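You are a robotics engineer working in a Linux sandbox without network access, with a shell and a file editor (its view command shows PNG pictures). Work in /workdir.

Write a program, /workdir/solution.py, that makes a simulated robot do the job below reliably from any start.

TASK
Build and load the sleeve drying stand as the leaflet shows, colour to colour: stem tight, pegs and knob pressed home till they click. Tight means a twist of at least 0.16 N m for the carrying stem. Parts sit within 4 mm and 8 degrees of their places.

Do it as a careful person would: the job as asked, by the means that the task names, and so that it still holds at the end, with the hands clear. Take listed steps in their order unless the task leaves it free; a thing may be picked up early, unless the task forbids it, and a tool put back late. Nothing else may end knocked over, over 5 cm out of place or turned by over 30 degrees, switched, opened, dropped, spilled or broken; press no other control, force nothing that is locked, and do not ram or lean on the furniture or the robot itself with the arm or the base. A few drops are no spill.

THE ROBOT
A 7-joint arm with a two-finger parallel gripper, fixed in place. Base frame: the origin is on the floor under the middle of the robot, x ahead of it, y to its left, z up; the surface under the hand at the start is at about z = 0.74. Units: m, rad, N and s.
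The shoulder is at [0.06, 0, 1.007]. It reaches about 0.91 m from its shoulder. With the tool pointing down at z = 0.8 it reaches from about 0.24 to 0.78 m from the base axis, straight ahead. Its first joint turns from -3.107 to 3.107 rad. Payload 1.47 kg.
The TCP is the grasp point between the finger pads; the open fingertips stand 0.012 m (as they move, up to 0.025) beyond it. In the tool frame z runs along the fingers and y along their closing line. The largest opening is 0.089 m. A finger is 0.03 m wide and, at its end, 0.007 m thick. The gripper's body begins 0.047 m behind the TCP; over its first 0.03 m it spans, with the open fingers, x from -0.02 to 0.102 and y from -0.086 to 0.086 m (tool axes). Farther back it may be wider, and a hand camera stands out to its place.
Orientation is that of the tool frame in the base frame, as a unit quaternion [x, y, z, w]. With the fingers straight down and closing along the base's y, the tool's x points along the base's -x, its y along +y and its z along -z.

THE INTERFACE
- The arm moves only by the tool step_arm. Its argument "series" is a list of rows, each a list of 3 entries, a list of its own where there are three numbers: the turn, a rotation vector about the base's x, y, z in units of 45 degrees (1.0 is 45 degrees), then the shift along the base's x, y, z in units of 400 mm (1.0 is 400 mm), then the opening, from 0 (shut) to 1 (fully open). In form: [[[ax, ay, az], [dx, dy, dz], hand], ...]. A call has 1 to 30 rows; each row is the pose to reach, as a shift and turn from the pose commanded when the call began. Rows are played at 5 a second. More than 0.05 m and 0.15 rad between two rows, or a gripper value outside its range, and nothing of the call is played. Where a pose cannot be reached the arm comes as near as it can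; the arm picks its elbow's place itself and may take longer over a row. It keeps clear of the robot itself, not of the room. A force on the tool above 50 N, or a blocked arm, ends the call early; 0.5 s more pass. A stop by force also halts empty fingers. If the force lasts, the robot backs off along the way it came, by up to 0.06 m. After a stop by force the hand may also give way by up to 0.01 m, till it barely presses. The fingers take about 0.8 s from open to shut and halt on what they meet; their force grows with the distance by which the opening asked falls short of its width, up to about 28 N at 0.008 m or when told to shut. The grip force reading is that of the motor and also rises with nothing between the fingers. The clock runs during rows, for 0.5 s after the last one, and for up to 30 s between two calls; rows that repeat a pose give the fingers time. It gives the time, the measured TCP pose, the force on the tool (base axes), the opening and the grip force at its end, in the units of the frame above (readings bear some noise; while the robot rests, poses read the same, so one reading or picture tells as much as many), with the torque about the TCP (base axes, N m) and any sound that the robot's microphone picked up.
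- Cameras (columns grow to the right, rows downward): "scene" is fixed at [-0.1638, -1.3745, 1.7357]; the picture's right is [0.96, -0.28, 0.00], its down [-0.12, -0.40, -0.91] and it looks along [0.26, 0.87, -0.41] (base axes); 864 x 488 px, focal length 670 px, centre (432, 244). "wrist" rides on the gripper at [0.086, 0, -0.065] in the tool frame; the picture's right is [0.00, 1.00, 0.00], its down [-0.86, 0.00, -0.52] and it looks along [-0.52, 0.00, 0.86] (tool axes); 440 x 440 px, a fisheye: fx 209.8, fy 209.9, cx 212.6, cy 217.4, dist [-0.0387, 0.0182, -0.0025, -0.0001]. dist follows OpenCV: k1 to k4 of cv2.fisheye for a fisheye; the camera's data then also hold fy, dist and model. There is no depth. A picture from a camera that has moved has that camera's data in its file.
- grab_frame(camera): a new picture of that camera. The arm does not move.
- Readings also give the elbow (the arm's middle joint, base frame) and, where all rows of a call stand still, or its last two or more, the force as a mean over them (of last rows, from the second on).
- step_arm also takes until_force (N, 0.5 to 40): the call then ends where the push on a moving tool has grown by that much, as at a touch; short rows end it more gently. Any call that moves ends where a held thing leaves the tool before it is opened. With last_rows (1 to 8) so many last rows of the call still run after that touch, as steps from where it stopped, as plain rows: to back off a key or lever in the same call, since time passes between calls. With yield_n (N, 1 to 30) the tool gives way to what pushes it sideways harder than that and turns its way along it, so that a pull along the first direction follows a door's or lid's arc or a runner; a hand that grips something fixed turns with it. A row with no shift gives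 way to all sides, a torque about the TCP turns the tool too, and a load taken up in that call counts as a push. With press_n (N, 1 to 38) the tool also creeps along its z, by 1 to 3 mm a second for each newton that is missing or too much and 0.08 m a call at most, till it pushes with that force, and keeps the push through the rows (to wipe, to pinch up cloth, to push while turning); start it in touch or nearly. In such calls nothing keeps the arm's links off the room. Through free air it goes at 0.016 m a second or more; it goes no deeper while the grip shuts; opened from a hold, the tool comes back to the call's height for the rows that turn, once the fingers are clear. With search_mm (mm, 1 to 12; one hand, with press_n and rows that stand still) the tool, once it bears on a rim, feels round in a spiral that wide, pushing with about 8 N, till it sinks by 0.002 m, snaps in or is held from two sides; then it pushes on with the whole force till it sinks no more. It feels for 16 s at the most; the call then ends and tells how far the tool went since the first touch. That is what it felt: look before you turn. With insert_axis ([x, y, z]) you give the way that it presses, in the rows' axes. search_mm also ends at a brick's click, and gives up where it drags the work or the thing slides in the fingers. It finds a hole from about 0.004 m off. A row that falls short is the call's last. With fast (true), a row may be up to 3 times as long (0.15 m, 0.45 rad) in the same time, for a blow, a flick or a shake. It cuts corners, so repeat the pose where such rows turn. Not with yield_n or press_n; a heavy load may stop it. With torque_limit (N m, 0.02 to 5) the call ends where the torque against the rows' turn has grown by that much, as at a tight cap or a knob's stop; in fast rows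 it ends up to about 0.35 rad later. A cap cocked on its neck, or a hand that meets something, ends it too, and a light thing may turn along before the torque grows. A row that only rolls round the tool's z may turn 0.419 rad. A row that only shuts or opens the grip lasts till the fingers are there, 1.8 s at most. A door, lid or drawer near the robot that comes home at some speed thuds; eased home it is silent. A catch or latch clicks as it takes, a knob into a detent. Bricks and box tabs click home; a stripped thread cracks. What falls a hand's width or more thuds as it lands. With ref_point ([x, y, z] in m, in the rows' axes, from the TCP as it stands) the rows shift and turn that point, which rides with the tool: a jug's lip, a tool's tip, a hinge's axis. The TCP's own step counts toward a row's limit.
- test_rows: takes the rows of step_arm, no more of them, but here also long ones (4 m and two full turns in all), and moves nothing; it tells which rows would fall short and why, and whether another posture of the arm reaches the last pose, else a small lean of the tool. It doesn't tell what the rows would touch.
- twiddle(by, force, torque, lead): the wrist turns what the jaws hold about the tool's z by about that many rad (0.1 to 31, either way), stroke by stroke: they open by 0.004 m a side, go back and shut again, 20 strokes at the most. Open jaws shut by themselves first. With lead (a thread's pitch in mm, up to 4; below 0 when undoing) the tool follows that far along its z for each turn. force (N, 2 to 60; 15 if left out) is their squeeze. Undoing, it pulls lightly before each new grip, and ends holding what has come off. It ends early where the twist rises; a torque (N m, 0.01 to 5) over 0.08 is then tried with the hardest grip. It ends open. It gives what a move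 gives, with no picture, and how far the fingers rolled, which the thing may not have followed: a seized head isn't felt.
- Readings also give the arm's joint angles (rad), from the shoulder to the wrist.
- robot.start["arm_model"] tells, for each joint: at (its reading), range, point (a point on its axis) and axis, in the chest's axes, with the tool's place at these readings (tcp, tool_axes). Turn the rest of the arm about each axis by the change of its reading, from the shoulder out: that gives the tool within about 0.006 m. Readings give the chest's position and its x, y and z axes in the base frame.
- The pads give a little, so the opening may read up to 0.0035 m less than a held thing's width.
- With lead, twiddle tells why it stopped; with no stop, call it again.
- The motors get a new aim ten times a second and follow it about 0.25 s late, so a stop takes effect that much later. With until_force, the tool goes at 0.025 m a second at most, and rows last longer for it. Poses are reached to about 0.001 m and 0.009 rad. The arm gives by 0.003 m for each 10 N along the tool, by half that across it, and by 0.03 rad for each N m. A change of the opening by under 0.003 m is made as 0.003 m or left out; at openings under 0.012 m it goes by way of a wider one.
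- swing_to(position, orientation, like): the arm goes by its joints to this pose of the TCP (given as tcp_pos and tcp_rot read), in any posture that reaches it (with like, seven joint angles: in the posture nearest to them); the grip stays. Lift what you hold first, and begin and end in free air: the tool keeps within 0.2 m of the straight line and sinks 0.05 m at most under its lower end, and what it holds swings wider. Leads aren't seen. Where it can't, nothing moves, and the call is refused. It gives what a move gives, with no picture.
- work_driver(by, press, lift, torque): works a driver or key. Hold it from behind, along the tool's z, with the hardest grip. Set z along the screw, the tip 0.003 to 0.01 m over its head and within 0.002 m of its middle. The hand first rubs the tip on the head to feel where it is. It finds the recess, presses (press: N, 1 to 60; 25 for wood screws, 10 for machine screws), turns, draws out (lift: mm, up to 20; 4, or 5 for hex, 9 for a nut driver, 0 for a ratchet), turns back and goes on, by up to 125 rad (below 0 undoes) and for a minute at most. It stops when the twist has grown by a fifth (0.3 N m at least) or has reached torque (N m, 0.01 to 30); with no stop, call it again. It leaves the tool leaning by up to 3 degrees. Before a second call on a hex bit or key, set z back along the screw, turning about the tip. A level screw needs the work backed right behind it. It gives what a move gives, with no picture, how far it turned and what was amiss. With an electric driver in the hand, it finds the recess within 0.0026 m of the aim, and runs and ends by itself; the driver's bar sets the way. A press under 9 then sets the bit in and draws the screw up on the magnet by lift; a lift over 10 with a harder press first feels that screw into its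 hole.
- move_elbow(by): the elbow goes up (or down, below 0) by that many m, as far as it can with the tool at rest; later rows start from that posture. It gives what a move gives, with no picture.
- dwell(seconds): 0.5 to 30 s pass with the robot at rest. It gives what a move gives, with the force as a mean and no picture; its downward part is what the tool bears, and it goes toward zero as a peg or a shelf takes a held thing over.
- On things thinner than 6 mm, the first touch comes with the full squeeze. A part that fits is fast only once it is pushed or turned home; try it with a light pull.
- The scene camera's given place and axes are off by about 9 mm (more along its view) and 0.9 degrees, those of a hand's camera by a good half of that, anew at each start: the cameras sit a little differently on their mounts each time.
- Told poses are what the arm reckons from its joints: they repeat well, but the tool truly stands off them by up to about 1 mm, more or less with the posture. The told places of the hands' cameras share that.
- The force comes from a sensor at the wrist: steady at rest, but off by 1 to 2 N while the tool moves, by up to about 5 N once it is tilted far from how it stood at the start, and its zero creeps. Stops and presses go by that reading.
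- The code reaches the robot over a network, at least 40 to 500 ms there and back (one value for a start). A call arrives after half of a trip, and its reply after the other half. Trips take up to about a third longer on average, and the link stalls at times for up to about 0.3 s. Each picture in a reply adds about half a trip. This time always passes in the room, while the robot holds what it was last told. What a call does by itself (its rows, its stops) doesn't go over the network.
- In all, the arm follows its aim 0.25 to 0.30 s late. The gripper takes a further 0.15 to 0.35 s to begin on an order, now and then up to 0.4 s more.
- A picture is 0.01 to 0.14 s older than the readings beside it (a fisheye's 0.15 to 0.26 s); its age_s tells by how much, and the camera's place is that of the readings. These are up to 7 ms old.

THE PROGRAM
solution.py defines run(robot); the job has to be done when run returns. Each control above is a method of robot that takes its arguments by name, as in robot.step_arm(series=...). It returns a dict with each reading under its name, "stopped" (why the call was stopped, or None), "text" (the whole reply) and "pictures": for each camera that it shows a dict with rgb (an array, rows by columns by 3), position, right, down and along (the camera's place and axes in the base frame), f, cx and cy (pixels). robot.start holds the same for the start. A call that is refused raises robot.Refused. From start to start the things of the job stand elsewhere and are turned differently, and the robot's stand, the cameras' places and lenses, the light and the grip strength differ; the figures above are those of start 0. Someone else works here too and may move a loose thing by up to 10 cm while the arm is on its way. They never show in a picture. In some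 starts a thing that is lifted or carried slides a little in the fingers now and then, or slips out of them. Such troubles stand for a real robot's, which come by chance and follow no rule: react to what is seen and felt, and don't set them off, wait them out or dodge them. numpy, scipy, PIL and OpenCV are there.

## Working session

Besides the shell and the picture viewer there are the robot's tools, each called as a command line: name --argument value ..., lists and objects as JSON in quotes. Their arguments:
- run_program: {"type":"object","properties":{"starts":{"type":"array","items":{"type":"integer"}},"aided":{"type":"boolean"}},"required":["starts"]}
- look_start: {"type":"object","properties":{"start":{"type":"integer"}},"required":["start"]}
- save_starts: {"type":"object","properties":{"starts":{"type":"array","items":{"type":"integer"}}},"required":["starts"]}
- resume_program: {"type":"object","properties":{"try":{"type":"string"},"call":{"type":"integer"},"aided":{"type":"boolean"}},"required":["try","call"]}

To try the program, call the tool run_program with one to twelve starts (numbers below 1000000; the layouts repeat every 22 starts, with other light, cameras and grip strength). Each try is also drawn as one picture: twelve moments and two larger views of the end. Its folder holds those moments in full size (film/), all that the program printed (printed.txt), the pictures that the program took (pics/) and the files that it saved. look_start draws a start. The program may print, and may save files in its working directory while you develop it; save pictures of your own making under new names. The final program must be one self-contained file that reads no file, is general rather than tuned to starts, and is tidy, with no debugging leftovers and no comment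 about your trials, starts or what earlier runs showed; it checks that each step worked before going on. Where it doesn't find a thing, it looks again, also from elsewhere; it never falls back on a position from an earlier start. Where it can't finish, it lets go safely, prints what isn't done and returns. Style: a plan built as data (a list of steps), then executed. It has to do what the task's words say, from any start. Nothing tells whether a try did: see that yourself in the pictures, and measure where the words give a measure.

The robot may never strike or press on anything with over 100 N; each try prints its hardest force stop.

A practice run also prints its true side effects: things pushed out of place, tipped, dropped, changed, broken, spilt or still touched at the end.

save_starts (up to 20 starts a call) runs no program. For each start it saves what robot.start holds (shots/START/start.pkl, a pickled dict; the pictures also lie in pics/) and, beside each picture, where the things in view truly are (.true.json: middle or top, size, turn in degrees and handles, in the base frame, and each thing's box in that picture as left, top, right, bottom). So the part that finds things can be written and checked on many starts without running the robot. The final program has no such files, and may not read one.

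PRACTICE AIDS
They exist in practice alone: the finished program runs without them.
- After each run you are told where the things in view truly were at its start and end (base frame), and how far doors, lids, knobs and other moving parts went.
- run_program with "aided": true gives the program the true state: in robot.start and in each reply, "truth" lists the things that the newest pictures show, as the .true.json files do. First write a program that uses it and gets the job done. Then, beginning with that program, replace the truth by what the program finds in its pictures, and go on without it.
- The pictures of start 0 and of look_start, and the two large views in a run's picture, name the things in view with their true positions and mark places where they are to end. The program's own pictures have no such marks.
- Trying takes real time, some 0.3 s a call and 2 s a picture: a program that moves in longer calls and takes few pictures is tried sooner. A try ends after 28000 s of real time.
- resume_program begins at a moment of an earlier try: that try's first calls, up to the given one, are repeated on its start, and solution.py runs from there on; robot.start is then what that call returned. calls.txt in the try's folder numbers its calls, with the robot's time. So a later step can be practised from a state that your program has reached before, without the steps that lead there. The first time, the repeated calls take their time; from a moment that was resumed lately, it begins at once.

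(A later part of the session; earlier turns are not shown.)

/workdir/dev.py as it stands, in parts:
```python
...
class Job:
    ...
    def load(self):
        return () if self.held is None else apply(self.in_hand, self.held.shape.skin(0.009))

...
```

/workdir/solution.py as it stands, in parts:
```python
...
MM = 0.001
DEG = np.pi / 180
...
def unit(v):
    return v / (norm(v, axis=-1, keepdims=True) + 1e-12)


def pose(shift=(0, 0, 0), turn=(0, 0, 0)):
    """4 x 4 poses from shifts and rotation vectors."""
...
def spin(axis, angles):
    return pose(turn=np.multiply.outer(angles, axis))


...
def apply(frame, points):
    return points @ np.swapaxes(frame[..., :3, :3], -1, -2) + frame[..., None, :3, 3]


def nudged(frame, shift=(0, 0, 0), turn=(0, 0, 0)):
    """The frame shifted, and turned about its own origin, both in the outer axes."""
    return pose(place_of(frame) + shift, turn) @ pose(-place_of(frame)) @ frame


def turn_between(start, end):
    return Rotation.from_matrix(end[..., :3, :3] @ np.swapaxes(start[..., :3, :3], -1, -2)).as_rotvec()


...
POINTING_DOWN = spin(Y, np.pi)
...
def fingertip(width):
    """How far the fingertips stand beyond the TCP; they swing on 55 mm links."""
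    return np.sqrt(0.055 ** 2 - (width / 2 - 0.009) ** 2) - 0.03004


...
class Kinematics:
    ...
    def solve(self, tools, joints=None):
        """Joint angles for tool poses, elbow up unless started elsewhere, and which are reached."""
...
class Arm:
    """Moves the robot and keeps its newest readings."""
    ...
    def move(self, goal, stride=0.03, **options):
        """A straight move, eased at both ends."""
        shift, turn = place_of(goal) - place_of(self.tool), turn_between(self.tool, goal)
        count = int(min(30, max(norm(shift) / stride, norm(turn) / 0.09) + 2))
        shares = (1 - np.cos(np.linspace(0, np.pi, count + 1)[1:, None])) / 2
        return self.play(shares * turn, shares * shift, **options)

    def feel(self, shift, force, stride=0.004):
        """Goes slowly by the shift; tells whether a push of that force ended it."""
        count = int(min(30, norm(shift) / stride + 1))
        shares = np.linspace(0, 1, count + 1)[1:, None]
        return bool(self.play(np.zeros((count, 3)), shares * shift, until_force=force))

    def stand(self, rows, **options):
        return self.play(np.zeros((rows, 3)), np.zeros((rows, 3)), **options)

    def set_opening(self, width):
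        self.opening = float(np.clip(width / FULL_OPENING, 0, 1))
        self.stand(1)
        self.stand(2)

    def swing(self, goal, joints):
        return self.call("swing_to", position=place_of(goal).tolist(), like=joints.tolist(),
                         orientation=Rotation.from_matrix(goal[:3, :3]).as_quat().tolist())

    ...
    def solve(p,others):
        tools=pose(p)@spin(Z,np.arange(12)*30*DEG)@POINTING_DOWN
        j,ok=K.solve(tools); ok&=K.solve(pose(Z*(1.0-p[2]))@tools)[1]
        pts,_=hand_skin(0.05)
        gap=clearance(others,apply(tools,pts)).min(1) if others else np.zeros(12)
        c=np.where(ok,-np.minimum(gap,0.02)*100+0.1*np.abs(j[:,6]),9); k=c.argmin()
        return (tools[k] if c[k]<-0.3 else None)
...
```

run_program --starts '[2,8,24,25,26,27,29,30,32,35,36,39]' --aided true

```text
start 2: the program ran to its end; ended at 225 s after 121 calls; force stops 0; side effects: none; picture: runs/015_start2/film.png
truly, at the start (base frame, m): drain plate middle [0.684, 0.426, 0.759], turned -80.0 degrees; pink drip collar middle [0.406, 0.286, 0.754], turned -78.0 degrees; pink washed sleeve middle [0.478, -0.276, 0.799], turned -100.0 degrees; blue drip collar middle [0.508, 0.481, 0.754], turned 89.0 degrees; blue washed sleeve middle [0.607, -0.062, 0.799], turned -117.0 degrees; yellow drip collar middle [0.478, 0.262, 0.754], turned -20.0 degrees; yellow washed sleeve middle [0.577, -0.246, 0.799], turned -96.0 degrees; green drip collar middle [0.427, 0.444, 0.754], turned 115.0 degrees; green washed sleeve middle [0.439, -0.059, 0.799], turned -28.0 degrees; carrying stem middle [0.685, -0.22, 0.807], turned -90.0 degrees; red knob middle [0.469, 0.087, 0.764], turned -105.0 degrees; drying peg middle [0.545, 0.465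, 0.806], turned -90.0 degrees; drying peg middle [0.545, 0.407, 0.806], turned -90.0 degrees; drying peg middle [0.545, 0.349, 0.806], turned -90.0 degrees; drying peg middle [0.545, 0.291, 0.806], turned -90.0 degrees; drying stand work board middle [0.57, 0.12, 0.754], turned -90.0 degrees
truly, at the end (base frame, m): drain plate middle [0.684, 0.426, 0.759], turned -80.0 degrees; pink drip collar middle [0.408, 0.284, 0.754], turned -81.0 degrees; pink washed sleeve middle [0.504, -0.345, 0.759], turned -178.0 degrees; blue drip collar middle [0.508, 0.481, 0.754], turned 89.0 degrees; blue washed sleeve middle [0.606, -0.064, 0.799], turned -117.0 degrees; yellow drip collar middle [0.477, 0.263, 0.754], turned -22.0 degrees; yellow washed sleeve middle [0.578, -0.247, 0.799], turned -95.0 degrees; green drip collar middle [0.433, 0.348, 0.754], turned 115.0 degrees; green washed sleeve middle [0.438, -0.06, 0.799], turned -27.0 degrees; carrying stem middle [0.685, -0.22, 0.807], turned -90.0 degrees; red knob middle [0.47, 0.087, 0.764], turned -105.0 degrees; drying peg middle [0.545, 0.465, 0.806], turned -90.0 degrees; drying peg middle [0.545, 0.407, 0.806], turned -90.0 degrees; drying peg middle [0.545, 0.348, 0.806], turned -90.0 degrees; drying peg middle [0.544, 0.291, 0.806], turned -91.0 degrees; drying stand work board middle [0.57, 0.12, 0.754], turned -90.0 degrees

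start 8: the program ran to its end; ended at 271 s after 154 calls; force stops 0; side effects: none; picture: runs/015_start8/film.png
truly, at the start (base frame, m): drain plate middle [0.611, 0.371, 0.759], turned -119.0 degrees; pink drip collar middle [0.358, 0.217, 0.754], turned -137.0 degrees; pink washed sleeve middle [0.546, -0.234, 0.799], turned -173.0 degrees; blue drip collar middle [0.448, 0.388, 0.754], turned -110.0 degrees; blue washed sleeve middle [0.488, -0.031, 0.799], turned 157.0 degrees; yellow drip collar middle [0.423, -0.008, 0.754], turned 74.0 degrees; yellow washed sleeve middle [0.393, -0.143, 0.799], turned 31.0 degrees; green drip collar middle [0.366, 0.525, 0.752], turned -138.0 degrees; green washed sleeve middle [0.676, -0.013, 0.799], turned -72.0 degrees; carrying stem middle [0.635, -0.22, 0.807], turned -90.0 degrees; red knob middle [0.382, 0.096, 0.764], turned 51.0 degrees; drying peg middle [0.495, 0.465, 0.806], turned -90.0 degrees; drying peg middle [0.495, 0.407, 0.806], turned -90.0 degrees; drying peg middle [0.495, 0.349, 0.806], turned -90.0 degrees; drying peg middle [0.495, 0.291, 0.806], turned -90.0 degrees; drying stand work board middle [0.52, 0.12, 0.754], turned -90.0 degrees
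truly, at the end (base frame, m): drain plate middle [0.611, 0.372, 0.759], turned -119.0 degrees; pink drip collar middle [0.359, 0.217, 0.754], turned -136.0 degrees; pink washed sleeve middle [0.549, -0.235, 0.799], turned -174.0 degrees; blue drip collar middle [0.448, 0.39, 0.754], turned -112.0 degrees; blue washed sleeve middle [0.575, -0.026, 0.769], turned -48.0 degrees; yellow drip collar middle [0.423, -0.009, 0.754], turned 73.0 degrees; yellow washed sleeve middle [0.393, -0.143, 0.799], turned 31.0 degrees; green drip collar middle [0.366, 0.525, 0.752], turned -138.0 degrees; green washed sleeve middle [0.676, -0.013, 0.799], turned -72.0 degrees; carrying stem middle [0.635, -0.221, 0.807], turned -90.0 degrees; red knob middle [0.382, 0.096, 0.764], turned 51.0 degrees; drying peg middle [0.495, 0.465, 0.806], turned -90.0 degrees; drying peg middle [0.495, 0.407, 0.806], turned -90.0 degrees; drying peg middle [0.495, 0.349, 0.806], turned -78.0 degrees; drying peg middle [0.496, 0.291, 0.806], turned -105.0 degrees; green touch-up pot middle [0.747, 0.39, 0.775], turned -90.0 degrees

start 24: the program ran to its end; ended at 227 s after 130 calls; force stops 0; side effects: none; picture: runs/015_start24/film.png
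truly, at the start (base frame, m): drain plate middle [0.684, 0.426, 0.759], turned -80.0 degrees; pink drip collar middle [0.406, 0.286, 0.754], turned -78.0 degrees; pink washed sleeve middle [0.478, -0.276, 0.799], turned -100.0 degrees; blue drip collar middle [0.508, 0.481, 0.754], turned 89.0 degrees; blue washed sleeve middle [0.607, -0.062, 0.799], turned -117.0 degrees; yellow drip collar middle [0.478, 0.262, 0.754], turned -20.0 degrees; yellow washed sleeve middle [0.577, -0.246, 0.799], turned -96.0 degrees; green drip collar middle [0.427, 0.444, 0.754], turned 115.0 degrees; green washed sleeve middle [0.439, -0.059, 0.799], turned -28.0 degrees; carrying stem middle [0.685, -0.22, 0.807], turned -90.0 degrees; red knob middle [0.469, 0.087, 0.764], turned -105.0 degrees; drying peg middle [0.545, 0.465, 0.806], turned -90.0 degrees; drying peg middle [0.545, 0.407, 0.806], turned -90.0 degrees; drying peg middle [0.545, 0.349, 0.806], turned -90.0 degrees; drying peg middle [0.545, 0.291, 0.806], turned -90.0 degrees; drying stand work board middle [0.57, 0.12, 0.754], turned -90.0 degrees
truly, at the end (base frame, m): drain plate middle [0.684, 0.426, 0.759], turned -80.0 degrees; pink drip collar middle [0.407, 0.286, 0.754], turned -80.0 degrees; pink washed sleeve middle [0.479, -0.277, 0.799], turned -101.0 degrees; blue drip collar middle [0.508, 0.481, 0.754], turned 89.0 degrees; blue washed sleeve middle [0.607, -0.061, 0.799], turned -116.0 degrees; yellow drip collar middle [0.477, 0.262, 0.754], turned -22.0 degrees; yellow washed sleeve middle [0.577, -0.246, 0.799], turned -96.0 degrees; green drip collar middle [0.427, 0.446, 0.754], turned 116.0 degrees; green washed sleeve middle [0.44, -0.058, 0.799], turned -28.0 degrees; carrying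 stem middle [0.685, -0.22, 0.807], turned -90.0 degrees; red knob middle [0.469, 0.086, 0.764], turned -105.0 degrees; drying peg middle [0.545, 0.465, 0.806], turned -90.0 degrees; drying peg middle [0.545, 0.407, 0.806], turned -90.0 degrees; drying peg middle [0.545, 0.349, 0.806], turned -91.0 degrees; drying peg middle [0.545, 0.291, 0.806], turned -94.0 degrees; drying stand work board middle [0.57, 0.12, 0.754], turned -90.0 degrees

start 25: the program ran to its end; ended at 311 s after 143 calls; force stops 0; side effects: none; picture: runs/015_start25/film.png
truly, at the start (base frame, m): drain plate middle [0.555, 0.34, 0.759], turned -90.0 degrees; pink drip collar middle [0.344, 0.232, 0.754], turned -90.0 degrees; pink washed sleeve middle [0.487, -0.284, 0.799], turned -141.0 degrees; blue drip collar middle [0.381, 0.396, 0.754], turned 149.0 degrees; blue washed sleeve middle [0.494, -0.1, 0.799], turned 130.0 degrees; yellow drip collar middle [0.323, 0.097, 0.754], turned 44.0 degrees; yellow washed sleeve middle [0.311, -0.206, 0.799], turned 78.0 degrees; green drip collar middle [0.351, 0.48, 0.751], turned -178.0 degrees; green washed sleeve middle [0.691, -0.037, 0.786], turned -137.0 degrees; carrying stem middle [0.585, -0.27, 0.807], turned -90.0 degrees; red knob middle [0.372, -0.043, 0.764], turned -147.0 degrees; drying peg middle [0.445, 0.415, 0.806], turned -90.0 degrees; drying peg middle [0.445, 0.357, 0.806], turned -90.0 degrees; drying peg middle [0.445, 0.299, 0.806], turned -90.0 degrees; drying peg middle [0.445, 0.241, 0.806], turned -90.0 degrees; drying stand foot middle [0.5, 0.07, 0.776], turned -90.0 degrees
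truly, at the end (base frame, m): drain plate middle [0.556, 0.342, 0.759], turned -90.0 degrees; pink drip collar middle [0.344, 0.231, 0.754], turned -91.0 degrees; pink washed sleeve middle [0.487, -0.284, 0.799], turned -141.0 degrees; blue drip collar middle [0.38, 0.398, 0.754], turned 150.0 degrees; blue washed sleeve middle [0.494, -0.102, 0.799], turned 130.0 degrees; yellow drip collar middle [0.324, 0.097, 0.754], turned 45.0 degrees; yellow washed sleeve middle [0.31, -0.206, 0.799], turned 78.0 degrees; green drip collar middle [0.351, 0.48, 0.751], turned -178.0 degrees; green washed sleeve middle [0.691, -0.037, 0.786], turned -137.0 degrees; carrying stem middle [0.565, -0.336, 0.757], turned 150.0 degrees; red knob middle [0.372, -0.043, 0.764], turned -147.0 degrees; drying peg middle [0.445, 0.415, 0.806], turned -90.0 degrees; drying peg middle [0.445, 0.357, 0.806], turned -90.0 degrees; drying peg middle [0.446, 0.299, 0.806], turned -98.0 degrees; drying peg middle [0.445, 0.24, 0.806], turned -90.0 degrees; green touch-up pot middle [0.697, 0.34, 0.775], turned -90.0 degrees

start 26: the program ran to its end; ended at 170 s after 91 calls; force stops 0; side effects: none; picture: runs/015_start26/film.png
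truly, at the start (base frame, m): drain plate middle [0.677, 0.411, 0.759], turned -84.0 degrees; pink drip collar middle [0.722, 0.208, 0.754], turned -175.0 degrees; pink washed sleeve middle [0.701, -0.306, 0.759], turned 178.0 degrees; blue drip collar middle [0.442, 0.406, 0.754], turned 119.0 degrees; blue washed sleeve middle [0.607, 0.009, 0.799], turned 148.0 degrees; yellow drip collar middle [0.42, 0.225, 0.754], turned -63.0 degrees; yellow washed sleeve middle [0.444, -0.1, 0.799], turned 29.0 degrees; green drip collar middle [0.397, 0.509, 0.753], turned -51.0 degrees; green washed sleeve middle [0.7, -0.009, 0.799], turned -47.0 degrees; carrying stem middle [0.685, -0.17, 0.807], turned -90.0 degrees; red knob middle [0.444, 0.165, 0.764], turned 164.0 degrees; drying peg middle [0.545, 0.515, 0.806], turned -90.0 degrees; drying peg middle [0.545, 0.457, 0.806], turned -90.0 degrees; drying peg middle [0.545, 0.399, 0.806], turned -90.0 degrees; drying peg middle [0.545, 0.341, 0.806], turned -90.0 degrees; drying stand work board middle [0.57, 0.17, 0.754], turned -90.0 degrees
truly, at the end (base frame, m): drain plate middle [0.677, 0.411, 0.759], turned -84.0 degrees; pink drip collar middle [0.722, 0.208, 0.754], turned -175.0 degrees; pink washed sleeve middle [0.701, -0.306, 0.759], turned 178.0 degrees; blue drip collar middle [0.443, 0.404, 0.754], turned 120.0 degrees; blue washed sleeve middle [0.607, 0.009, 0.799], turned 147.0 degrees; yellow drip collar middle [0.42, 0.225, 0.754], turned -68.0 degrees; yellow washed sleeve middle [0.442, -0.101, 0.799], turned 29.0 degrees; green drip collar middle [0.396, 0.509, 0.753], turned -51.0 degrees; green washed sleeve middle [0.7, -0.009, 0.799], turned -47.0 degrees; carrying stem middle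 [0.685, -0.17, 0.807], turned -90.0 degrees; drying peg middle [0.545, 0.515, 0.806], turned -90.0 degrees; drying peg middle [0.545, 0.457, 0.806], turned -90.0 degrees; drying peg middle [0.545, 0.4, 0.806], turned -90.0 degrees; drying peg middle [0.546, 0.34, 0.806], turned -90.0 degrees; drying stand work board middle [0.57, 0.17, 0.754], turned -90.0 degrees; drying stand foot middle [0.6, 0.17, 0.776], turned -90.0 degrees

start 27: the program ran to its end; ended at 19 s after 15 calls; force stops 0; side effects: none; picture: runs/015_start27/film.png
truly, at the start (base frame, m): drain plate middle [0.564, 0.391, 0.759], turned -77.0 degrees; pink drip collar middle [0.336, 0.095, 0.754], turned 0.0 degrees; pink washed sleeve middle [0.5, -0.172, 0.799], turned -107.0 degrees; blue drip collar middle [0.285, 0.304, 0.75], turned 161.0 degrees; blue washed sleeve middle [0.301, -0.005, 0.799], turned -28.0 degrees; yellow drip collar middle [0.556, 0.232, 0.754], turned -53.0 degrees; yellow washed sleeve middle [0.433, -0.244, 0.799], turned -159.0 degrees; green washed sleeve middle [0.638, -0.09, 0.799], turned 162.0 degrees; carrying stem middle [0.585, -0.27, 0.807], turned -90.0 degrees; red knob middle [0.609, 0.072, 0.764], turned -80.0 degrees; drying peg middle [0.445, 0.415, 0.806], turned -90.0 degrees; drying peg middle [0.445, 0.357, 0.806], turned -90.0 degrees; drying peg middle [0.445, 0.299, 0.806], turned -90.0 degrees; drying peg middle [0.445, 0.241, 0.806], turned -90.0 degrees; drying stand foot middle [0.5, 0.07, 0.776], turned -90.0 degrees; drying stand work board middle [0.47, 0.07, 0.754], turned -90.0 degrees
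truly, at the end (base frame, m): drain plate middle [0.564, 0.391, 0.759], turned -77.0 degrees; pink drip collar middle [0.336, 0.095, 0.754], turned 0.0 degrees; pink washed sleeve middle [0.5, -0.172, 0.799], turned -107.0 degrees; blue drip collar middle [0.285, 0.304, 0.75], turned 161.0 degrees; blue washed sleeve middle [0.301, -0.005, 0.799], turned -28.0 degrees; yellow drip collar middle [0.556, 0.232, 0.754], turned -53.0 degrees; yellow washed sleeve middle [0.433, -0.244, 0.799], turned -159.0 degrees; green drip collar middle [0.356, 0.478, 0.751], turned 166.0 degrees; green washed sleeve middle [0.638, -0.09, 0.799], turned 162.0 degrees; carrying stem middle [0.585, -0.27, 0.807], turned -90.0 degrees; red knob middle [0.609, 0.072, 0.764], turned -80.0 degrees; drying peg middle [0.445, 0.415, 0.806], turned -90.0 degrees; drying peg middle [0.445, 0.357, 0.806], turned -90.0 degrees; drying peg middle [0.445, 0.299, 0.806], turned -90.0 degrees; drying peg middle [0.445, 0.241, 0.806], turned -90.0 degrees; drying stand foot middle [0.5, 0.07, 0.776], turned -90.0 degrees

start 29: the program ran to its end; ended at 214 s after 117 calls; force stops 0; side effects: none; picture: runs/015_start29/film.png
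truly, at the start (base frame, m): drain plate middle [0.548, 0.541, 0.759], turned 84.0 degrees; pink drip collar middle [0.48, 0.38, 0.754], turned 125.0 degrees; pink washed sleeve middle [0.264, -0.118, 0.799], turned -92.0 degrees; blue drip collar middle [0.309, 0.504, 0.754], turned -27.0 degrees; blue washed sleeve middle [0.405, 0.031, 0.799], turned -139.0 degrees; yellow drip collar middle [0.572, 0.29, 0.754], turned 136.0 degrees; yellow washed sleeve middle [0.26, -0.039, 0.799], turned -43.0 degrees; green drip collar middle [0.365, 0.626, 0.752], turned 163.0 degrees; green washed sleeve middle [0.32, 0.041, 0.799], turned -6.0 degrees; carrying stem middle [0.535, -0.12, 0.807], turned -90.0 degrees; red knob middle [0.291, 0.314, 0.764], turned 155.0 degrees; drying peg middle [0.395, 0.565, 0.806], turned -90.0 degrees; drying peg middle [0.395, 0.507, 0.806], turned -90.0 degrees; drying peg middle [0.395, 0.449, 0.806], turned -90.0 degrees; drying peg middle [0.395, 0.391, 0.806], turned -90.0 degrees; drying stand foot middle [0.45, 0.22, 0.776], turned -90.0 degrees
truly, at the end (base frame, m): drain plate middle [0.548, 0.541, 0.759], turned 84.0 degrees; pink drip collar middle [0.481, 0.377, 0.754], turned 126.0 degrees; pink washed sleeve middle [0.264, -0.118, 0.799], turned -92.0 degrees; blue drip collar middle [0.309, 0.505, 0.754], turned -27.0 degrees; blue washed sleeve middle [0.405, 0.03, 0.799], turned -139.0 degrees; yellow drip collar middle [0.572, 0.289, 0.754], turned 137.0 degrees; yellow washed sleeve middle [0.26, -0.039, 0.799], turned -43.0 degrees; green drip collar middle [0.365, 0.626, 0.752], turned 163.0 degrees; green washed sleeve middle [0.319, 0.042, 0.799], turned -5.0 degrees; carrying stem middle [0.535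, -0.12, 0.807], turned -90.0 degrees; red knob middle [0.29, 0.313, 0.764], turned 156.0 degrees; drying peg middle [0.395, 0.565, 0.806], turned -90.0 degrees; drying peg middle [0.395, 0.507, 0.806], turned -90.0 degrees; drying peg middle [0.375, 0.394, 0.766], turned 15.0 degrees; drying peg middle [0.396, 0.386, 0.807], turned -87.0 degrees; drying stand foot middle [0.45, 0.22, 0.776], turned -90.0 degrees

start 30: the program ran to its end; ended at 292 s after 153 calls; force stops 0; side effects: none; picture: runs/015_start30/film.png
truly, at the start (base frame, m): drain plate middle [0.611, 0.371, 0.759], turned -119.0 degrees; pink drip collar middle [0.358, 0.217, 0.754], turned -137.0 degrees; pink washed sleeve middle [0.546, -0.234, 0.799], turned -173.0 degrees; blue drip collar middle [0.448, 0.388, 0.754], turned -110.0 degrees; blue washed sleeve middle [0.488, -0.031, 0.799], turned 157.0 degrees; yellow drip collar middle [0.423, -0.008, 0.754], turned 74.0 degrees; yellow washed sleeve middle [0.393, -0.143, 0.799], turned 31.0 degrees; green drip collar middle [0.366, 0.525, 0.752], turned -138.0 degrees; green washed sleeve middle [0.676, -0.013, 0.799], turned -72.0 degrees; carrying stem middle [0.635, -0.22, 0.807], turned -90.0 degrees; red knob middle [0.382, 0.096, 0.764], turned 51.0 degrees; drying peg middle [0.495, 0.465, 0.806], turned -90.0 degrees; drying peg middle [0.495, 0.407, 0.806], turned -90.0 degrees; drying peg middle [0.495, 0.349, 0.806], turned -90.0 degrees; drying peg middle [0.495, 0.291, 0.806], turned -90.0 degrees; drying stand work board middle [0.52, 0.12, 0.754], turned -90.0 degrees
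truly, at the end (base frame, m): drain plate middle [0.474, 0.109, 0.778], turned -112.0 degrees; pink drip collar middle [0.357, 0.217, 0.754], turned -131.0 degrees; pink washed sleeve middle [0.546, -0.235, 0.799], turned -173.0 degrees; blue drip collar middle [0.449, 0.39, 0.754], turned -111.0 degrees; blue washed sleeve middle [0.488, -0.031, 0.799], turned 157.0 degrees; yellow drip collar middle [0.422, -0.008, 0.754], turned 73.0 degrees; yellow washed sleeve middle [0.393, -0.143, 0.799], turned 30.0 degrees; green drip collar middle [0.366, 0.525, 0.752], turned -138.0 degrees; green washed sleeve middle [0.676, -0.011, 0.799], turned -71.0 degrees; carrying stem middle [0.635, -0.221, 0.807], turned -90.0 degrees; red knob middle [0.382, 0.095, 0.764], turned 50.0 degrees; drying peg middle [0.495, 0.465, 0.806], turned -90.0 degrees; drying peg middle [0.495, 0.407, 0.806], turned -90.0 degrees; drying peg middle [0.495, 0.35, 0.806], turned -90.0 degrees; drying peg middle [0.495, 0.292, 0.806], turned -90.0 degrees; drying stand foot middle [0.55, 0.12, 0.776], turned -90.0 degrees

start 32: the program ran to its end; ended at 292 s after 156 calls; force stops 0; side effects: none; picture: runs/015_start32/film.png
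truly, at the start (base frame, m): drain plate middle [0.592, 0.516, 0.759], turned 98.0 degrees; pink drip collar middle [0.355, 0.33, 0.754], turned -90.0 degrees; pink washed sleeve middle [0.587, -0.056, 0.799], turned 97.0 degrees; blue drip collar middle [0.339, 0.537, 0.754], turned -146.0 degrees; blue washed sleeve middle [0.483, -0.012, 0.799], turned -175.0 degrees; yellow drip collar middle [0.382, 0.076, 0.754], turned -65.0 degrees; yellow washed sleeve middle [0.595, -0.251, 0.79], turned 166.0 degrees; green drip collar middle [0.324, 0.466, 0.754], turned -115.0 degrees; green washed sleeve middle [0.635, 0.122, 0.799], turned 103.0 degrees; carrying stem middle [0.585, -0.17, 0.807], turned -90.0 degrees; red knob middle [0.365, 0.164, 0.764], turned 113.0 degrees; drying peg middle [0.445, 0.515, 0.806], turned -90.0 degrees; drying peg middle [0.445, 0.457, 0.806], turned -90.0 degrees; drying peg middle [0.445, 0.399, 0.806], turned -90.0 degrees; drying peg middle [0.445, 0.341, 0.806], turned -90.0 degrees
truly, at the end (base frame, m): drain plate middle [0.592, 0.516, 0.759], turned 98.0 degrees; pink drip collar middle [0.355, 0.331, 0.754], turned -92.0 degrees; pink washed sleeve middle [0.587, -0.055, 0.799], turned 97.0 degrees; blue drip collar middle [0.337, 0.537, 0.754], turned -144.0 degrees; blue washed sleeve middle [0.5, 0.088, 0.785], turned -180.0 degrees; yellow drip collar middle [0.383, 0.076, 0.754], turned -64.0 degrees; yellow washed sleeve middle [0.595, -0.252, 0.79], turned 166.0 degrees; green drip collar middle [0.322, 0.463, 0.754], turned -73.0 degrees; green washed sleeve middle [0.634, 0.123, 0.799], turned 103.0 degrees; carrying stem middle [0.585, -0.171, 0.807], turned -90.0 degrees; red knob middle [0.367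, 0.164, 0.764], turned 106.0 degrees; drying peg middle [0.445, 0.515, 0.806], turned -90.0 degrees; drying peg middle [0.445, 0.457, 0.806], turned -90.0 degrees; drying peg middle [0.457, 0.396, 0.815], turned -69.0 degrees; drying peg middle [0.446, 0.341, 0.806], turned -92.0 degrees; drying stand work board middle [0.47, 0.17, 0.754], turned -90.0 degrees

start 35: the program ran to its end; ended at 226 s after 130 calls; force stops 0; side effects: none; picture: runs/015_start35/film.png
truly, at the start (base frame, m): drain plate middle [0.555, 0.34, 0.759], turned -90.0 degrees; pink drip collar middle [0.329, 0.063, 0.754], turned -2.0 degrees; pink washed sleeve middle [0.339, -0.17, 0.799], turned 121.0 degrees; blue drip collar middle [0.293, 0.353, 0.751], turned 90.0 degrees; blue washed sleeve middle [0.523, -0.136, 0.8], turned 92.0 degrees; yellow drip collar middle [0.609, 0.214, 0.754], turned 87.0 degrees; yellow washed sleeve middle [0.434, -0.258, 0.799], turned -109.0 degrees; green drip collar middle [0.426, 0.467, 0.754], turned 64.0 degrees; green washed sleeve middle [0.638, 0.068, 0.799], turned -75.0 degrees; carrying stem middle [0.585, -0.27, 0.807], turned -90.0 degrees; red knob middle [0.366, -0.033, 0.764], turned 12.0 degrees; drying peg middle [0.445, 0.415, 0.806], turned -90.0 degrees; drying peg middle [0.445, 0.357, 0.806], turned -90.0 degrees; drying peg middle [0.445, 0.299, 0.806], turned -90.0 degrees; drying peg middle [0.445, 0.241, 0.806], turned -90.0 degrees; drying stand work board middle [0.47, 0.07, 0.754], turned -90.0 degrees
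truly, at the end (base frame, m): drain plate middle [0.556, 0.34, 0.759], turned -90.0 degrees; pink washed sleeve middle [0.339, -0.171, 0.799], turned 121.0 degrees; blue drip collar middle [0.293, 0.353, 0.751], turned 90.0 degrees; blue washed sleeve middle [0.523, -0.136, 0.8], turned 92.0 degrees; yellow drip collar middle [0.609, 0.214, 0.754], turned 89.0 degrees; yellow washed sleeve middle [0.433, -0.26, 0.799], turned -109.0 degrees; green drip collar middle [0.426, 0.467, 0.754], turned 64.0 degrees; green washed sleeve middle [0.637, 0.066, 0.799], turned -75.0 degrees; carrying stem middle [0.579, -0.261, 0.808], turned -112.0 degrees; red knob middle [0.366, -0.032, 0.764], turned 13.0 degrees; drying peg middle [0.445, 0.415, 0.806], turned -90.0 degrees; drying peg middle [0.445, 0.357, 0.806], turned -90.0 degrees; drying peg middle [0.445, 0.298, 0.806], turned -91.0 degrees; drying peg middle [0.444, 0.242, 0.806], turned -89.0 degrees; green touch-up pot middle [0.697, 0.34, 0.775], turned -90.0 degrees; wax pot middle [0.697, 0.42, 0.771], turned -90.0 degrees

start 36: the program ran to its end; ended at 15 s after 15 calls; force stops 0; side effects: none; picture: runs/015_start36/film.png
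truly, at the start (base frame, m): drain plate middle [0.607, 0.416, 0.759], turned -90.0 degrees; pink drip collar middle [0.426, 0.218, 0.754], turned 101.0 degrees; pink washed sleeve middle [0.597, -0.099, 0.799], turned -25.0 degrees; blue drip collar middle [0.338, 0.435, 0.75], turned -98.0 degrees; blue washed sleeve middle [0.379, -0.003, 0.799], turned -166.0 degrees; yellow washed sleeve middle [0.548, -0.257, 0.79], turned -86.0 degrees; green drip collar middle [0.343, 0.557, 0.751], turned 1.0 degrees; green washed sleeve middle [0.46, -0.01, 0.802], turned -90.0 degrees; carrying stem middle [0.635, -0.17, 0.807], turned -90.0 degrees; red knob middle [0.398, 0.142, 0.764], turned -14.0 degrees; drying peg middle [0.495, 0.515, 0.806], turned -90.0 degrees; drying peg middle [0.495, 0.457, 0.806], turned -90.0 degrees; drying peg middle [0.495, 0.399, 0.806], turned -90.0 degrees; drying peg middle [0.495, 0.341, 0.806], turned -90.0 degrees; drying stand work board middle [0.52, 0.17, 0.754], turned -90.0 degrees; drying stand foot middle [0.55, 0.17, 0.776], turned -90.0 degrees
truly, at the end (base frame, m): drain plate middle [0.607, 0.416, 0.759], turned -90.0 degrees; pink drip collar middle [0.426, 0.218, 0.754], turned 101.0 degrees; pink washed sleeve middle [0.597, -0.099, 0.799], turned -25.0 degrees; blue drip collar middle [0.338, 0.435, 0.75], turned -98.0 degrees; blue washed sleeve middle [0.379, -0.003, 0.799], turned -166.0 degrees; yellow drip collar middle [0.66, 0.033, 0.754], turned 178.0 degrees; yellow washed sleeve middle [0.548, -0.257, 0.79], turned -86.0 degrees; green drip collar middle [0.343, 0.557, 0.751], turned 1.0 degrees; green washed sleeve middle [0.46, -0.01, 0.802], turned -90.0 degrees; carrying stem middle [0.635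, -0.17, 0.807], turned -90.0 degrees; red knob middle [0.398, 0.142, 0.764], turned -14.0 degrees; drying peg middle [0.495, 0.515, 0.806], turned -90.0 degrees; drying peg middle [0.495, 0.457, 0.806], turned -90.0 degrees; drying peg middle [0.495, 0.399, 0.806], turned -90.0 degrees; drying peg middle [0.495, 0.341, 0.806], turned -90.0 degrees; drying stand foot middle [0.55, 0.17, 0.776], turned -90.0 degrees

start 39: the program ran to its end; ended at 278 s after 143 calls; force stops 0; side effects: none; picture: runs/015_start39/film.png
truly, at the start (base frame, m): drain plate middle [0.488, 0.304, 0.759], turned 93.0 degrees; pink drip collar middle [0.335, 0.23, 0.754], turned -120.0 degrees; pink washed sleeve middle [0.265, -0.253, 0.799], turned 98.0 degrees; blue drip collar middle [0.266, 0.319, 0.754], turned 71.0 degrees; blue washed sleeve middle [0.583, -0.06, 0.799], turned -116.0 degrees; yellow drip collar middle [0.258, 0.239, 0.754], turned 57.0 degrees; yellow washed sleeve middle [0.463, -0.24, 0.8], turned 100.0 degrees; green drip collar middle [0.333, 0.316, 0.754], turned 89.0 degrees; green washed sleeve middle [0.267, -0.095, 0.799], turned -146.0 degrees; carrying stem middle [0.535, -0.27, 0.807], turned -90.0 degrees; red knob middle [0.336, 0.015, 0.764], turned -40.0 degrees; drying peg middle [0.395, 0.415, 0.806], turned -90.0 degrees; drying peg middle [0.395, 0.357, 0.806], turned -90.0 degrees; drying peg middle [0.395, 0.299, 0.806], turned -90.0 degrees; drying peg middle [0.395, 0.241, 0.806], turned -90.0 degrees; drying stand work board middle [0.42, 0.07, 0.754], turned -90.0 degrees
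truly, at the end (base frame, m): drain plate middle [0.488, 0.306, 0.759], turned 94.0 degrees; pink drip collar middle [0.334, 0.23, 0.754], turned -121.0 degrees; pink washed sleeve middle [0.264, -0.254, 0.799], turned 98.0 degrees; blue drip collar middle [0.266, 0.319, 0.754], turned 71.0 degrees; blue washed sleeve middle [0.582, -0.06, 0.799], turned -116.0 degrees; yellow drip collar middle [0.257, 0.239, 0.754], turned 57.0 degrees; yellow washed sleeve middle [0.463, -0.24, 0.8], turned 100.0 degrees; green drip collar middle [0.331, 0.316, 0.754], turned 89.0 degrees; green washed sleeve middle [0.267, -0.095, 0.799], turned -146.0 degrees; carrying stem middle [0.534, -0.27, 0.807], turned -90.0 degrees; red knob middle [0.337, 0.015, 0.764], turned -40.0 degrees; drying peg middle [0.395, 0.415, 0.806], turned -90.0 degrees; drying peg middle [0.395, 0.357, 0.806], turned -90.0 degrees; drying peg middle [0.395, 0.298, 0.806], turned -89.0 degrees; drying peg middle [0.395, 0.241, 0.806], turned -90.0 degrees; green touch-up pot middle [0.647, 0.34, 0.775], turned -90.0 degrees
```

```bash
cd /workdir; for r in runs/015*; do echo == $r $(grep -c ' ok$' $r/carry.txt) ok; cut -c1-230 $r/carry.txt | grep -v 'changed by as much\| ok$\|short list' | sed 's/, /,/g; s/; the commanded.*//'; done; python3 - <<'E'
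import pickle,glob,collections,time,os
for r in sorted(glob.glob('runs/015*')):
    if not os.path.exists(r+'/log.pkl'): continue
    L=pickle.load(open(r+'/log.pkl','rb'))
    print(r,len(L),time.ctime(L[0][2]['at'])[11:19],time.ctime(L[-1][2]['at'])[11:19],L[-1][2]['time'])
E
```

```text
== runs/015_start2 9 ok
55 step_arm MOVED green drip collar [0.427,0.444,0.754] [0.433,0.348,0.754] 0 tcp [0.4262,0.4456,0.7752]
skip green drip collar
108 step_arm MOVED pink washed sleeve [0.477,-0.283,0.799] [0.505,-0.345,0.759] 90 tcp [0.477,-0.277,0.9997]
== runs/015_start24 10 ok
== runs/015_start25 10 ok
52 step_arm MOVED carrying stem [0.582,-0.276,0.818] [0.565,-0.336,0.757] 95 tcp [0.5842,-0.2721,1.0005]
62 yellow washed sleeve [-1,-1,46,1] w38 up[-1,0,46,0] w38 sw[-1,-1,46,0] w38 sw[-1,0,45,0] w38 dn[-1,0,49,0] w38 [([0.31,-0.206,0.799],0)]
== runs/015_start26 7 ok
== runs/015_start27 0 ok
== runs/015_start29 9 ok
26 step_arm MOVED drying peg [0.396,0.447,0.826] [0.375,0.395,0.766] 101 tcp [0.394,0.4496,1.0002]
26 step_arm MOVED drying peg [0.395,0.39,0.806] [0.396,0.386,0.807] 6 tcp [0.394,0.4496,1.0002]
== runs/015_start30 11 ok
150 swing_to thud the held thing left the tool
150 drain plate [0,0,21,0] w27 up[0,0,21,0] w27 sw[-33,-16,227,13] w0 [([0.474,0.109,0.778],13)]
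== runs/015_start32 10 ok
26 step_arm MOVED drying peg [0.445,0.398,0.826] [0.457,0.396,0.815] 14 tcp [0.4433,0.4006,1.0002]
74 step_arm thud stopped in row 4: the held thing left the tool
75 green drip collar [0,0,21,0] w38 up[0,0,21,0] w38 sw[0,0,21,0] w38 sw[0,0,21,0] w38 dn[-3,-1,168,0] w0 [([0.322,0.463,0.754],0)]
112 swing_to thud the held thing left the tool
114 blue washed sleeve [0,0,46,0] w39 up[1,0,46,1] w39 sw[0,0,46,0] w39 sw[9,-25,202,0] w11 dn[14,-33,66,0] w0 [([0.497,0.024,0.799],0)]
== runs/015_start35 10 ok
== runs/015_start36 0 ok
== runs/015_start39 11 ok
== runs/015_start8 11 ok
99 swing_to thud the held thing left the tool
99 blue washed sleeve [1,0,46,0] w40 up[1,0,46,1] w40 sw[1,0,46,1] w40 sw[50,-34,217,72] w0 [([0.537,0.002,0.783],72)]
runs/015_start2 121 23:13:17 23:20:24 225.3
runs/015_start24 130 23:12:44 23:20:11 227.1
runs/015_start25 143 23:12:44 23:22:18 311.1
runs/015_start26 91 23:13:18 23:18:22 170.3
runs/015_start27 15 23:13:23 23:13:35 18.7
runs/015_start29 117 23:12:11 23:19:30 213.6
runs/015_start30 153 23:12:43 23:21:37 291.9
runs/015_start32 156 23:12:12 23:22:01 292.3
runs/015_start35 130 23:12:10 23:19:15 226.1
runs/015_start36 15 23:12:13 23:12:28 15.0
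runs/015_start39 143 23:12:46 23:21:25 277.6
runs/015_start8 154 23:13:16 23:21:47 270.6
```

```bash
cd /workdir; cat > src/x_probe.py <<'E'
def run(robot):
    arm=Arm(robot); K=arm.kinematics; out=open('probe.txt','w')
    T=robot.start['truth']; pegs=[t for t in T if t['name']=='drying peg']; p=np.array(min(pegs,key=lambda t:t['centre'][1])['centre'])
    foot=p+[0.055,-0.171,0]; s=foot+[-0.036,-0.058,0]
    which={0.445:0,0.495:1,0.395:2}[round(p[0],3)]
    def tool(xy,z,yaw=90): return pose([xy[0],xy[1],z])@spin(Z,yaw*DEG)@POINTING_DOWN
    def go(t): arm.swing(t,K.solve(t[None])[0][0])
    arm.set_opening(0.026); go(tool(p,1.0)); arm.move(tool(p,0.9)); arm.move(tool(p,0.86)); arm.set_opening(0); arm.move(tool(p,1.0))
    go(tool(s,1.0)); arm.move(tool(s,0.89)); arm.move(tool(s,0.886)); arm.move(tool(s,0.886)); arm.feel(-0.02*Z,4)
    if arm.tool[2,3]>0.872: arm.stand(5,press_n=8,search_mm=4,insert_axis=[0,0,-1])
    arm.feel((0.37*unit(-s*[1,1,0])-Z)*0.028,28,0.002); print(arm.clicked,arm.tool[2,3],file=out)
    arm.set_opening(0.03); arm.move(tool(s,0.93))
    w=[0.046,0.046,0.0][which]; arm.set_opening(w); h=arm.width/2/MM; print('width',arm.width,'tip',fingertip(arm.width),file=out)
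    spots=[[(0,h+d) for d in (3,6,8,10,12,15,18,22,26,30,34,38,42,46)],
           [(x,0) for x in (0,-16,-20,-24,-28,-33,-38,-44)]+[(x,h+22) for x in (8,12,16,20)]+[(x,h+3) for x in (14,17,20)],
           [(0,h+d) for d in (10,18,26,32,38,44,50,56)]+[(x,0) for x in (17,22,28,36,50,70,90)]][which]
    for x,y in spots:
        d=(np.array([x,0,0])+np.sign(x)*X*6+Y*y if x else Y*(y+6*(y>0)))*MM
        t=tool(s,0.905,-90 if which==2 else 90); t=nudged(t,-t[:3,:3]@d)
        if norm(turn_between(arm.tool,t))>1: go(nudged(t,0.05*Z))
        arm.move(t); arm.move(t); hit=arm.feel(-(0.905-0.812)*Z,2.5)
        top=apply(inv(arm.tool),np.array([[s[0],s[1],0.872]]))[0]/MM
        print((x,round(y-h) if y else 0),hit,top.round(1),'behind tip %.1f'%(fingertip(arm.width)/MM-top[2]),file=out,flush=True)
        arm.move(t)
E
cat src/a_*.py src/b_*.py src/x_probe.py > solution.py; python3 -m py_compile solution.py
```

```text
(no output)
```

run_program --starts '[24,8,39]' --aided true

```text
start 24: the program crashed; ended at 0 s after 0 calls; force stops 0; side effects: none; picture: runs/016_start24/film.png
truly, at the start (base frame, m): drain plate middle [0.684, 0.426, 0.759], turned -80.0 degrees; pink drip collar middle [0.406, 0.286, 0.754], turned -78.0 degrees; pink washed sleeve middle [0.478, -0.276, 0.799], turned -100.0 degrees; blue drip collar middle [0.508, 0.481, 0.754], turned 89.0 degrees; blue washed sleeve middle [0.607, -0.062, 0.799], turned -117.0 degrees; yellow drip collar middle [0.478, 0.262, 0.754], turned -20.0 degrees; yellow washed sleeve middle [0.577, -0.246, 0.799], turned -96.0 degrees; green drip collar middle [0.427, 0.444, 0.754], turned 115.0 degrees; green washed sleeve middle [0.439, -0.059, 0.799], turned -28.0 degrees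; carrying stem middle [0.685, -0.22, 0.807], turned -90.0 degrees; red knob middle [0.469, 0.087, 0.764], turned -105.0 degrees; drying peg middle [0.545, 0.465, 0.806], turned -90.0 degrees; drying peg middle [0.545, 0.407, 0.806], turned -90.0 degrees; drying peg middle [0.545, 0.349, 0.806], turned -90.0 degrees; drying peg middle [0.545, 0.291, 0.806], turned -90.0 degrees; drying stand work board middle [0.57, 0.12, 0.754], turned -90.0 degrees
truly, at the end (base frame, m): drain plate middle [0.684, 0.426, 0.759], turned -80.0 degrees; pink drip collar middle [0.406, 0.286, 0.754], turned -78.0 degrees; pink washed sleeve middle [0.478, -0.276, 0.799], turned -100.0 degrees; blue drip collar middle [0.508, 0.481, 0.754], turned 89.0 degrees; blue washed sleeve middle [0.607, -0.062, 0.799], turned -117.0 degrees; yellow drip collar middle [0.478, 0.262, 0.754], turned -20.0 degrees; yellow washed sleeve middle [0.577, -0.246, 0.799], turned -96.0 degrees; green drip collar middle [0.427, 0.444, 0.754], turned 115.0 degrees; green washed sleeve middle [0.439, -0.059, 0.799], turned -28.0 degrees; carrying stem middle [0.685, -0.22, 0.807], turned -90.0 degrees; red knob middle [0.469, 0.087, 0.764], turned -105.0 degrees; drying peg middle [0.545, 0.465, 0.806], turned -90.0 degrees; drying peg middle [0.545, 0.407, 0.806], turned -90.0 degrees; drying peg middle [0.545, 0.349, 0.806], turned -90.0 degrees; drying peg middle [0.545, 0.291, 0.806], turned -90.0 degrees; drying stand work board middle [0.57, 0.12, 0.754], turned -90.0 degrees
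Traceback (most recent call last):
  File "solution.py", line 316, in run
    which={0.445:0,0.495:1,0.395:2}[round(p[0],3)]
          ~~~~~~~~~~~~~~~~~~~~~~~~~^^^^^^^^^^^^^^^
KeyError: np.float64(0.545)

start 8: the program ran to its end; ended at 162 s after 79 calls; force stops 0; side effects: none; picture: runs/016_start8/film.png
truly, at the start (base frame, m): drain plate middle [0.611, 0.371, 0.759], turned -119.0 degrees; pink drip collar middle [0.358, 0.217, 0.754], turned -137.0 degrees; pink washed sleeve middle [0.546, -0.234, 0.799], turned -173.0 degrees; blue drip collar middle [0.448, 0.388, 0.754], turned -110.0 degrees; blue washed sleeve middle [0.488, -0.031, 0.799], turned 157.0 degrees; yellow drip collar middle [0.423, -0.008, 0.754], turned 74.0 degrees; yellow washed sleeve middle [0.393, -0.143, 0.799], turned 31.0 degrees; green drip collar middle [0.366, 0.525, 0.752], turned -138.0 degrees; green washed sleeve middle [0.676, -0.013, 0.799], turned -72.0 degrees; carrying stem middle [0.635, -0.22, 0.807], turned -90.0 degrees; red knob middle [0.382, 0.096, 0.764], turned 51.0 degrees; drying peg middle [0.495, 0.465, 0.806], turned -90.0 degrees; drying peg middle [0.495, 0.407, 0.806], turned -90.0 degrees; drying peg middle [0.495, 0.349, 0.806], turned -90.0 degrees; drying peg middle [0.495, 0.291, 0.806], turned -90.0 degrees; drying stand work board middle [0.52, 0.12, 0.754], turned -90.0 degrees
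truly, at the end (base frame, m): drain plate middle [0.611, 0.371, 0.759], turned -119.0 degrees; pink drip collar middle [0.358, 0.217, 0.754], turned -137.0 degrees; pink washed sleeve middle [0.546, -0.234, 0.799], turned -173.0 degrees; blue drip collar middle [0.448, 0.388, 0.754], turned -110.0 degrees; blue washed sleeve middle [0.488, -0.031, 0.799], turned 157.0 degrees; yellow drip collar middle [0.423, -0.008, 0.754], turned 74.0 degrees; yellow washed sleeve middle [0.393, -0.143, 0.799], turned 31.0 degrees; green drip collar middle [0.366, 0.525, 0.752], turned -138.0 degrees; green washed sleeve middle [0.676, -0.013, 0.799], turned -72.0 degrees; carrying stem middle [0.635, -0.22, 0.807], turned -90.0 degrees; red knob middle [0.382, 0.096, 0.764], turned 51.0 degrees; drying peg middle [0.495, 0.465, 0.806], turned -90.0 degrees; drying peg middle [0.495, 0.407, 0.806], turned -90.0 degrees; drying peg middle [0.495, 0.349, 0.806], turned -90.0 degrees; drying peg middle [0.514, 0.062, 0.815], turned -89.0 degrees; drying stand foot middle [0.55, 0.12, 0.776], turned -90.0 degrees

start 39: the program ran to its end; ended at 170 s after 80 calls; force stops 0; side effects: none; picture: runs/016_start39/film.png
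truly, at the start (base frame, m): drain plate middle [0.488, 0.304, 0.759], turned 93.0 degrees; pink drip collar middle [0.335, 0.23, 0.754], turned -120.0 degrees; pink washed sleeve middle [0.265, -0.253, 0.799], turned 98.0 degrees; blue drip collar middle [0.266, 0.319, 0.754], turned 71.0 degrees; blue washed sleeve middle [0.583, -0.06, 0.799], turned -116.0 degrees; yellow drip collar middle [0.258, 0.239, 0.754], turned 57.0 degrees; yellow washed sleeve middle [0.463, -0.24, 0.8], turned 100.0 degrees; green drip collar middle [0.333, 0.316, 0.754], turned 89.0 degrees; green washed sleeve middle [0.267, -0.095, 0.799], turned -146.0 degrees; carrying stem middle [0.535, -0.27, 0.807], turned -90.0 degrees; red knob middle [0.336, 0.015, 0.764], turned -40.0 degrees; drying peg middle [0.395, 0.415, 0.806], turned -90.0 degrees; drying peg middle [0.395, 0.357, 0.806], turned -90.0 degrees; drying peg middle [0.395, 0.299, 0.806], turned -90.0 degrees; drying peg middle [0.395, 0.241, 0.806], turned -90.0 degrees; drying stand work board middle [0.42, 0.07, 0.754], turned -90.0 degrees
truly, at the end (base frame, m): drain plate middle [0.488, 0.304, 0.759], turned 93.0 degrees; pink washed sleeve middle [0.265, -0.253, 0.799], turned 98.0 degrees; blue washed sleeve middle [0.583, -0.06, 0.799], turned -116.0 degrees; yellow washed sleeve middle [0.463, -0.24, 0.8], turned 100.0 degrees; green washed sleeve middle [0.267, -0.095, 0.799], turned -146.0 degrees; carrying stem middle [0.535, -0.27, 0.807], turned -90.0 degrees; red knob middle [0.336, 0.015, 0.764], turned -40.0 degrees; drying peg middle [0.414, 0.012, 0.815], turned -90.0 degrees; drying stand foot middle [0.45, 0.07, 0.776], turned -90.0 degrees; drying stand work board middle [0.42, 0.07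, 0.754], turned -90.0 degrees; drying stand leaflet middle [0.752, 0.031, 0.873], turned -82.0 degrees
```

```bash
cd /workdir; cat runs/016*/probe.txt
```

```text
True 0.8687
width 0.0 tip 0.024218639865002143
(0, 10) True [-0.3 15.7 16.7] behind tip 7.5
(0, 18) True [ -0.1  24.1 -22. ] behind tip 46.3
(0, 26) True [ -0.1  32.  -30.5] behind tip 54.7
(0, 32) True [ -0.5  38.1 -31.9] behind tip 56.2
(0, 38) True [  0.5  44.3 -33.3] behind tip 57.6
(0, 44) True [  0.2  49.2 -34.5] behind tip 58.7
(0, 50) True [ -0.1  56.4 -38.6] behind tip 62.8
(0, 56) False [ -1.   61.8 -60.6] behind tip 84.9
(17, 0) True [ 23.2   0.5 -46.3] behind tip 70.5
(22, 0) True [ 28.2  -0.3 -46.2] behind tip 70.4
(28, 0) False [ 34.3  -0.5 -60.8] behind tip 85.0
(36, 0) False [ 42.5  -0.5 -59.4] behind tip 83.6
(50, 0) False [ 54.2  -0.3 -60.6] behind tip 84.8
(70, 0) False [ 76.2  -0.1 -59.9] behind tip 84.1
(90, 0) False [ 95.6  -0.2 -59.5] behind tip 83.7
True 0.8673
width 0.0456 tip 0.02320058602231947
(0, 0) True [  0.2   0.9 -46.6] behind tip 69.8
(-16, 0) True [-21.8   0.2 -46.5] behind tip 69.7
(-20, 0) True [-26.2   0.2 -53. ] behind tip 76.2
(-24, 0) False [-30.1   0.6 -60.1] behind tip 83.3
(-28, 0) False [-34.   -0.1 -59.5] behind tip 82.7
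(-33, 0) False [-38.7   0.5 -60.2] behind tip 83.4
(-38, 0) False [-43.8  -0.3 -59.8] behind tip 83.0
(-44, 0) False [-50.4  -0.  -60.3] behind tip 83.5
(8, 22) True [ 15.1  44.7 -35.4] behind tip 58.6
(12, 22) True [ 17.7  45.7 -47.9] behind tip 71.1
(16, 22) True [ 21.9  45.2 -47.1] behind tip 70.3
(20, 22) True [ 26.2  45.8 -48.1] behind tip 71.3
(14, 3) True [20.  26.1 22.5] behind tip 0.7
(17, 3) True [ 23.3  25.4 -46.7] behind tip 69.9
(20, 3) True [ 26.6  25.8 -46.7] behind tip 69.9
```

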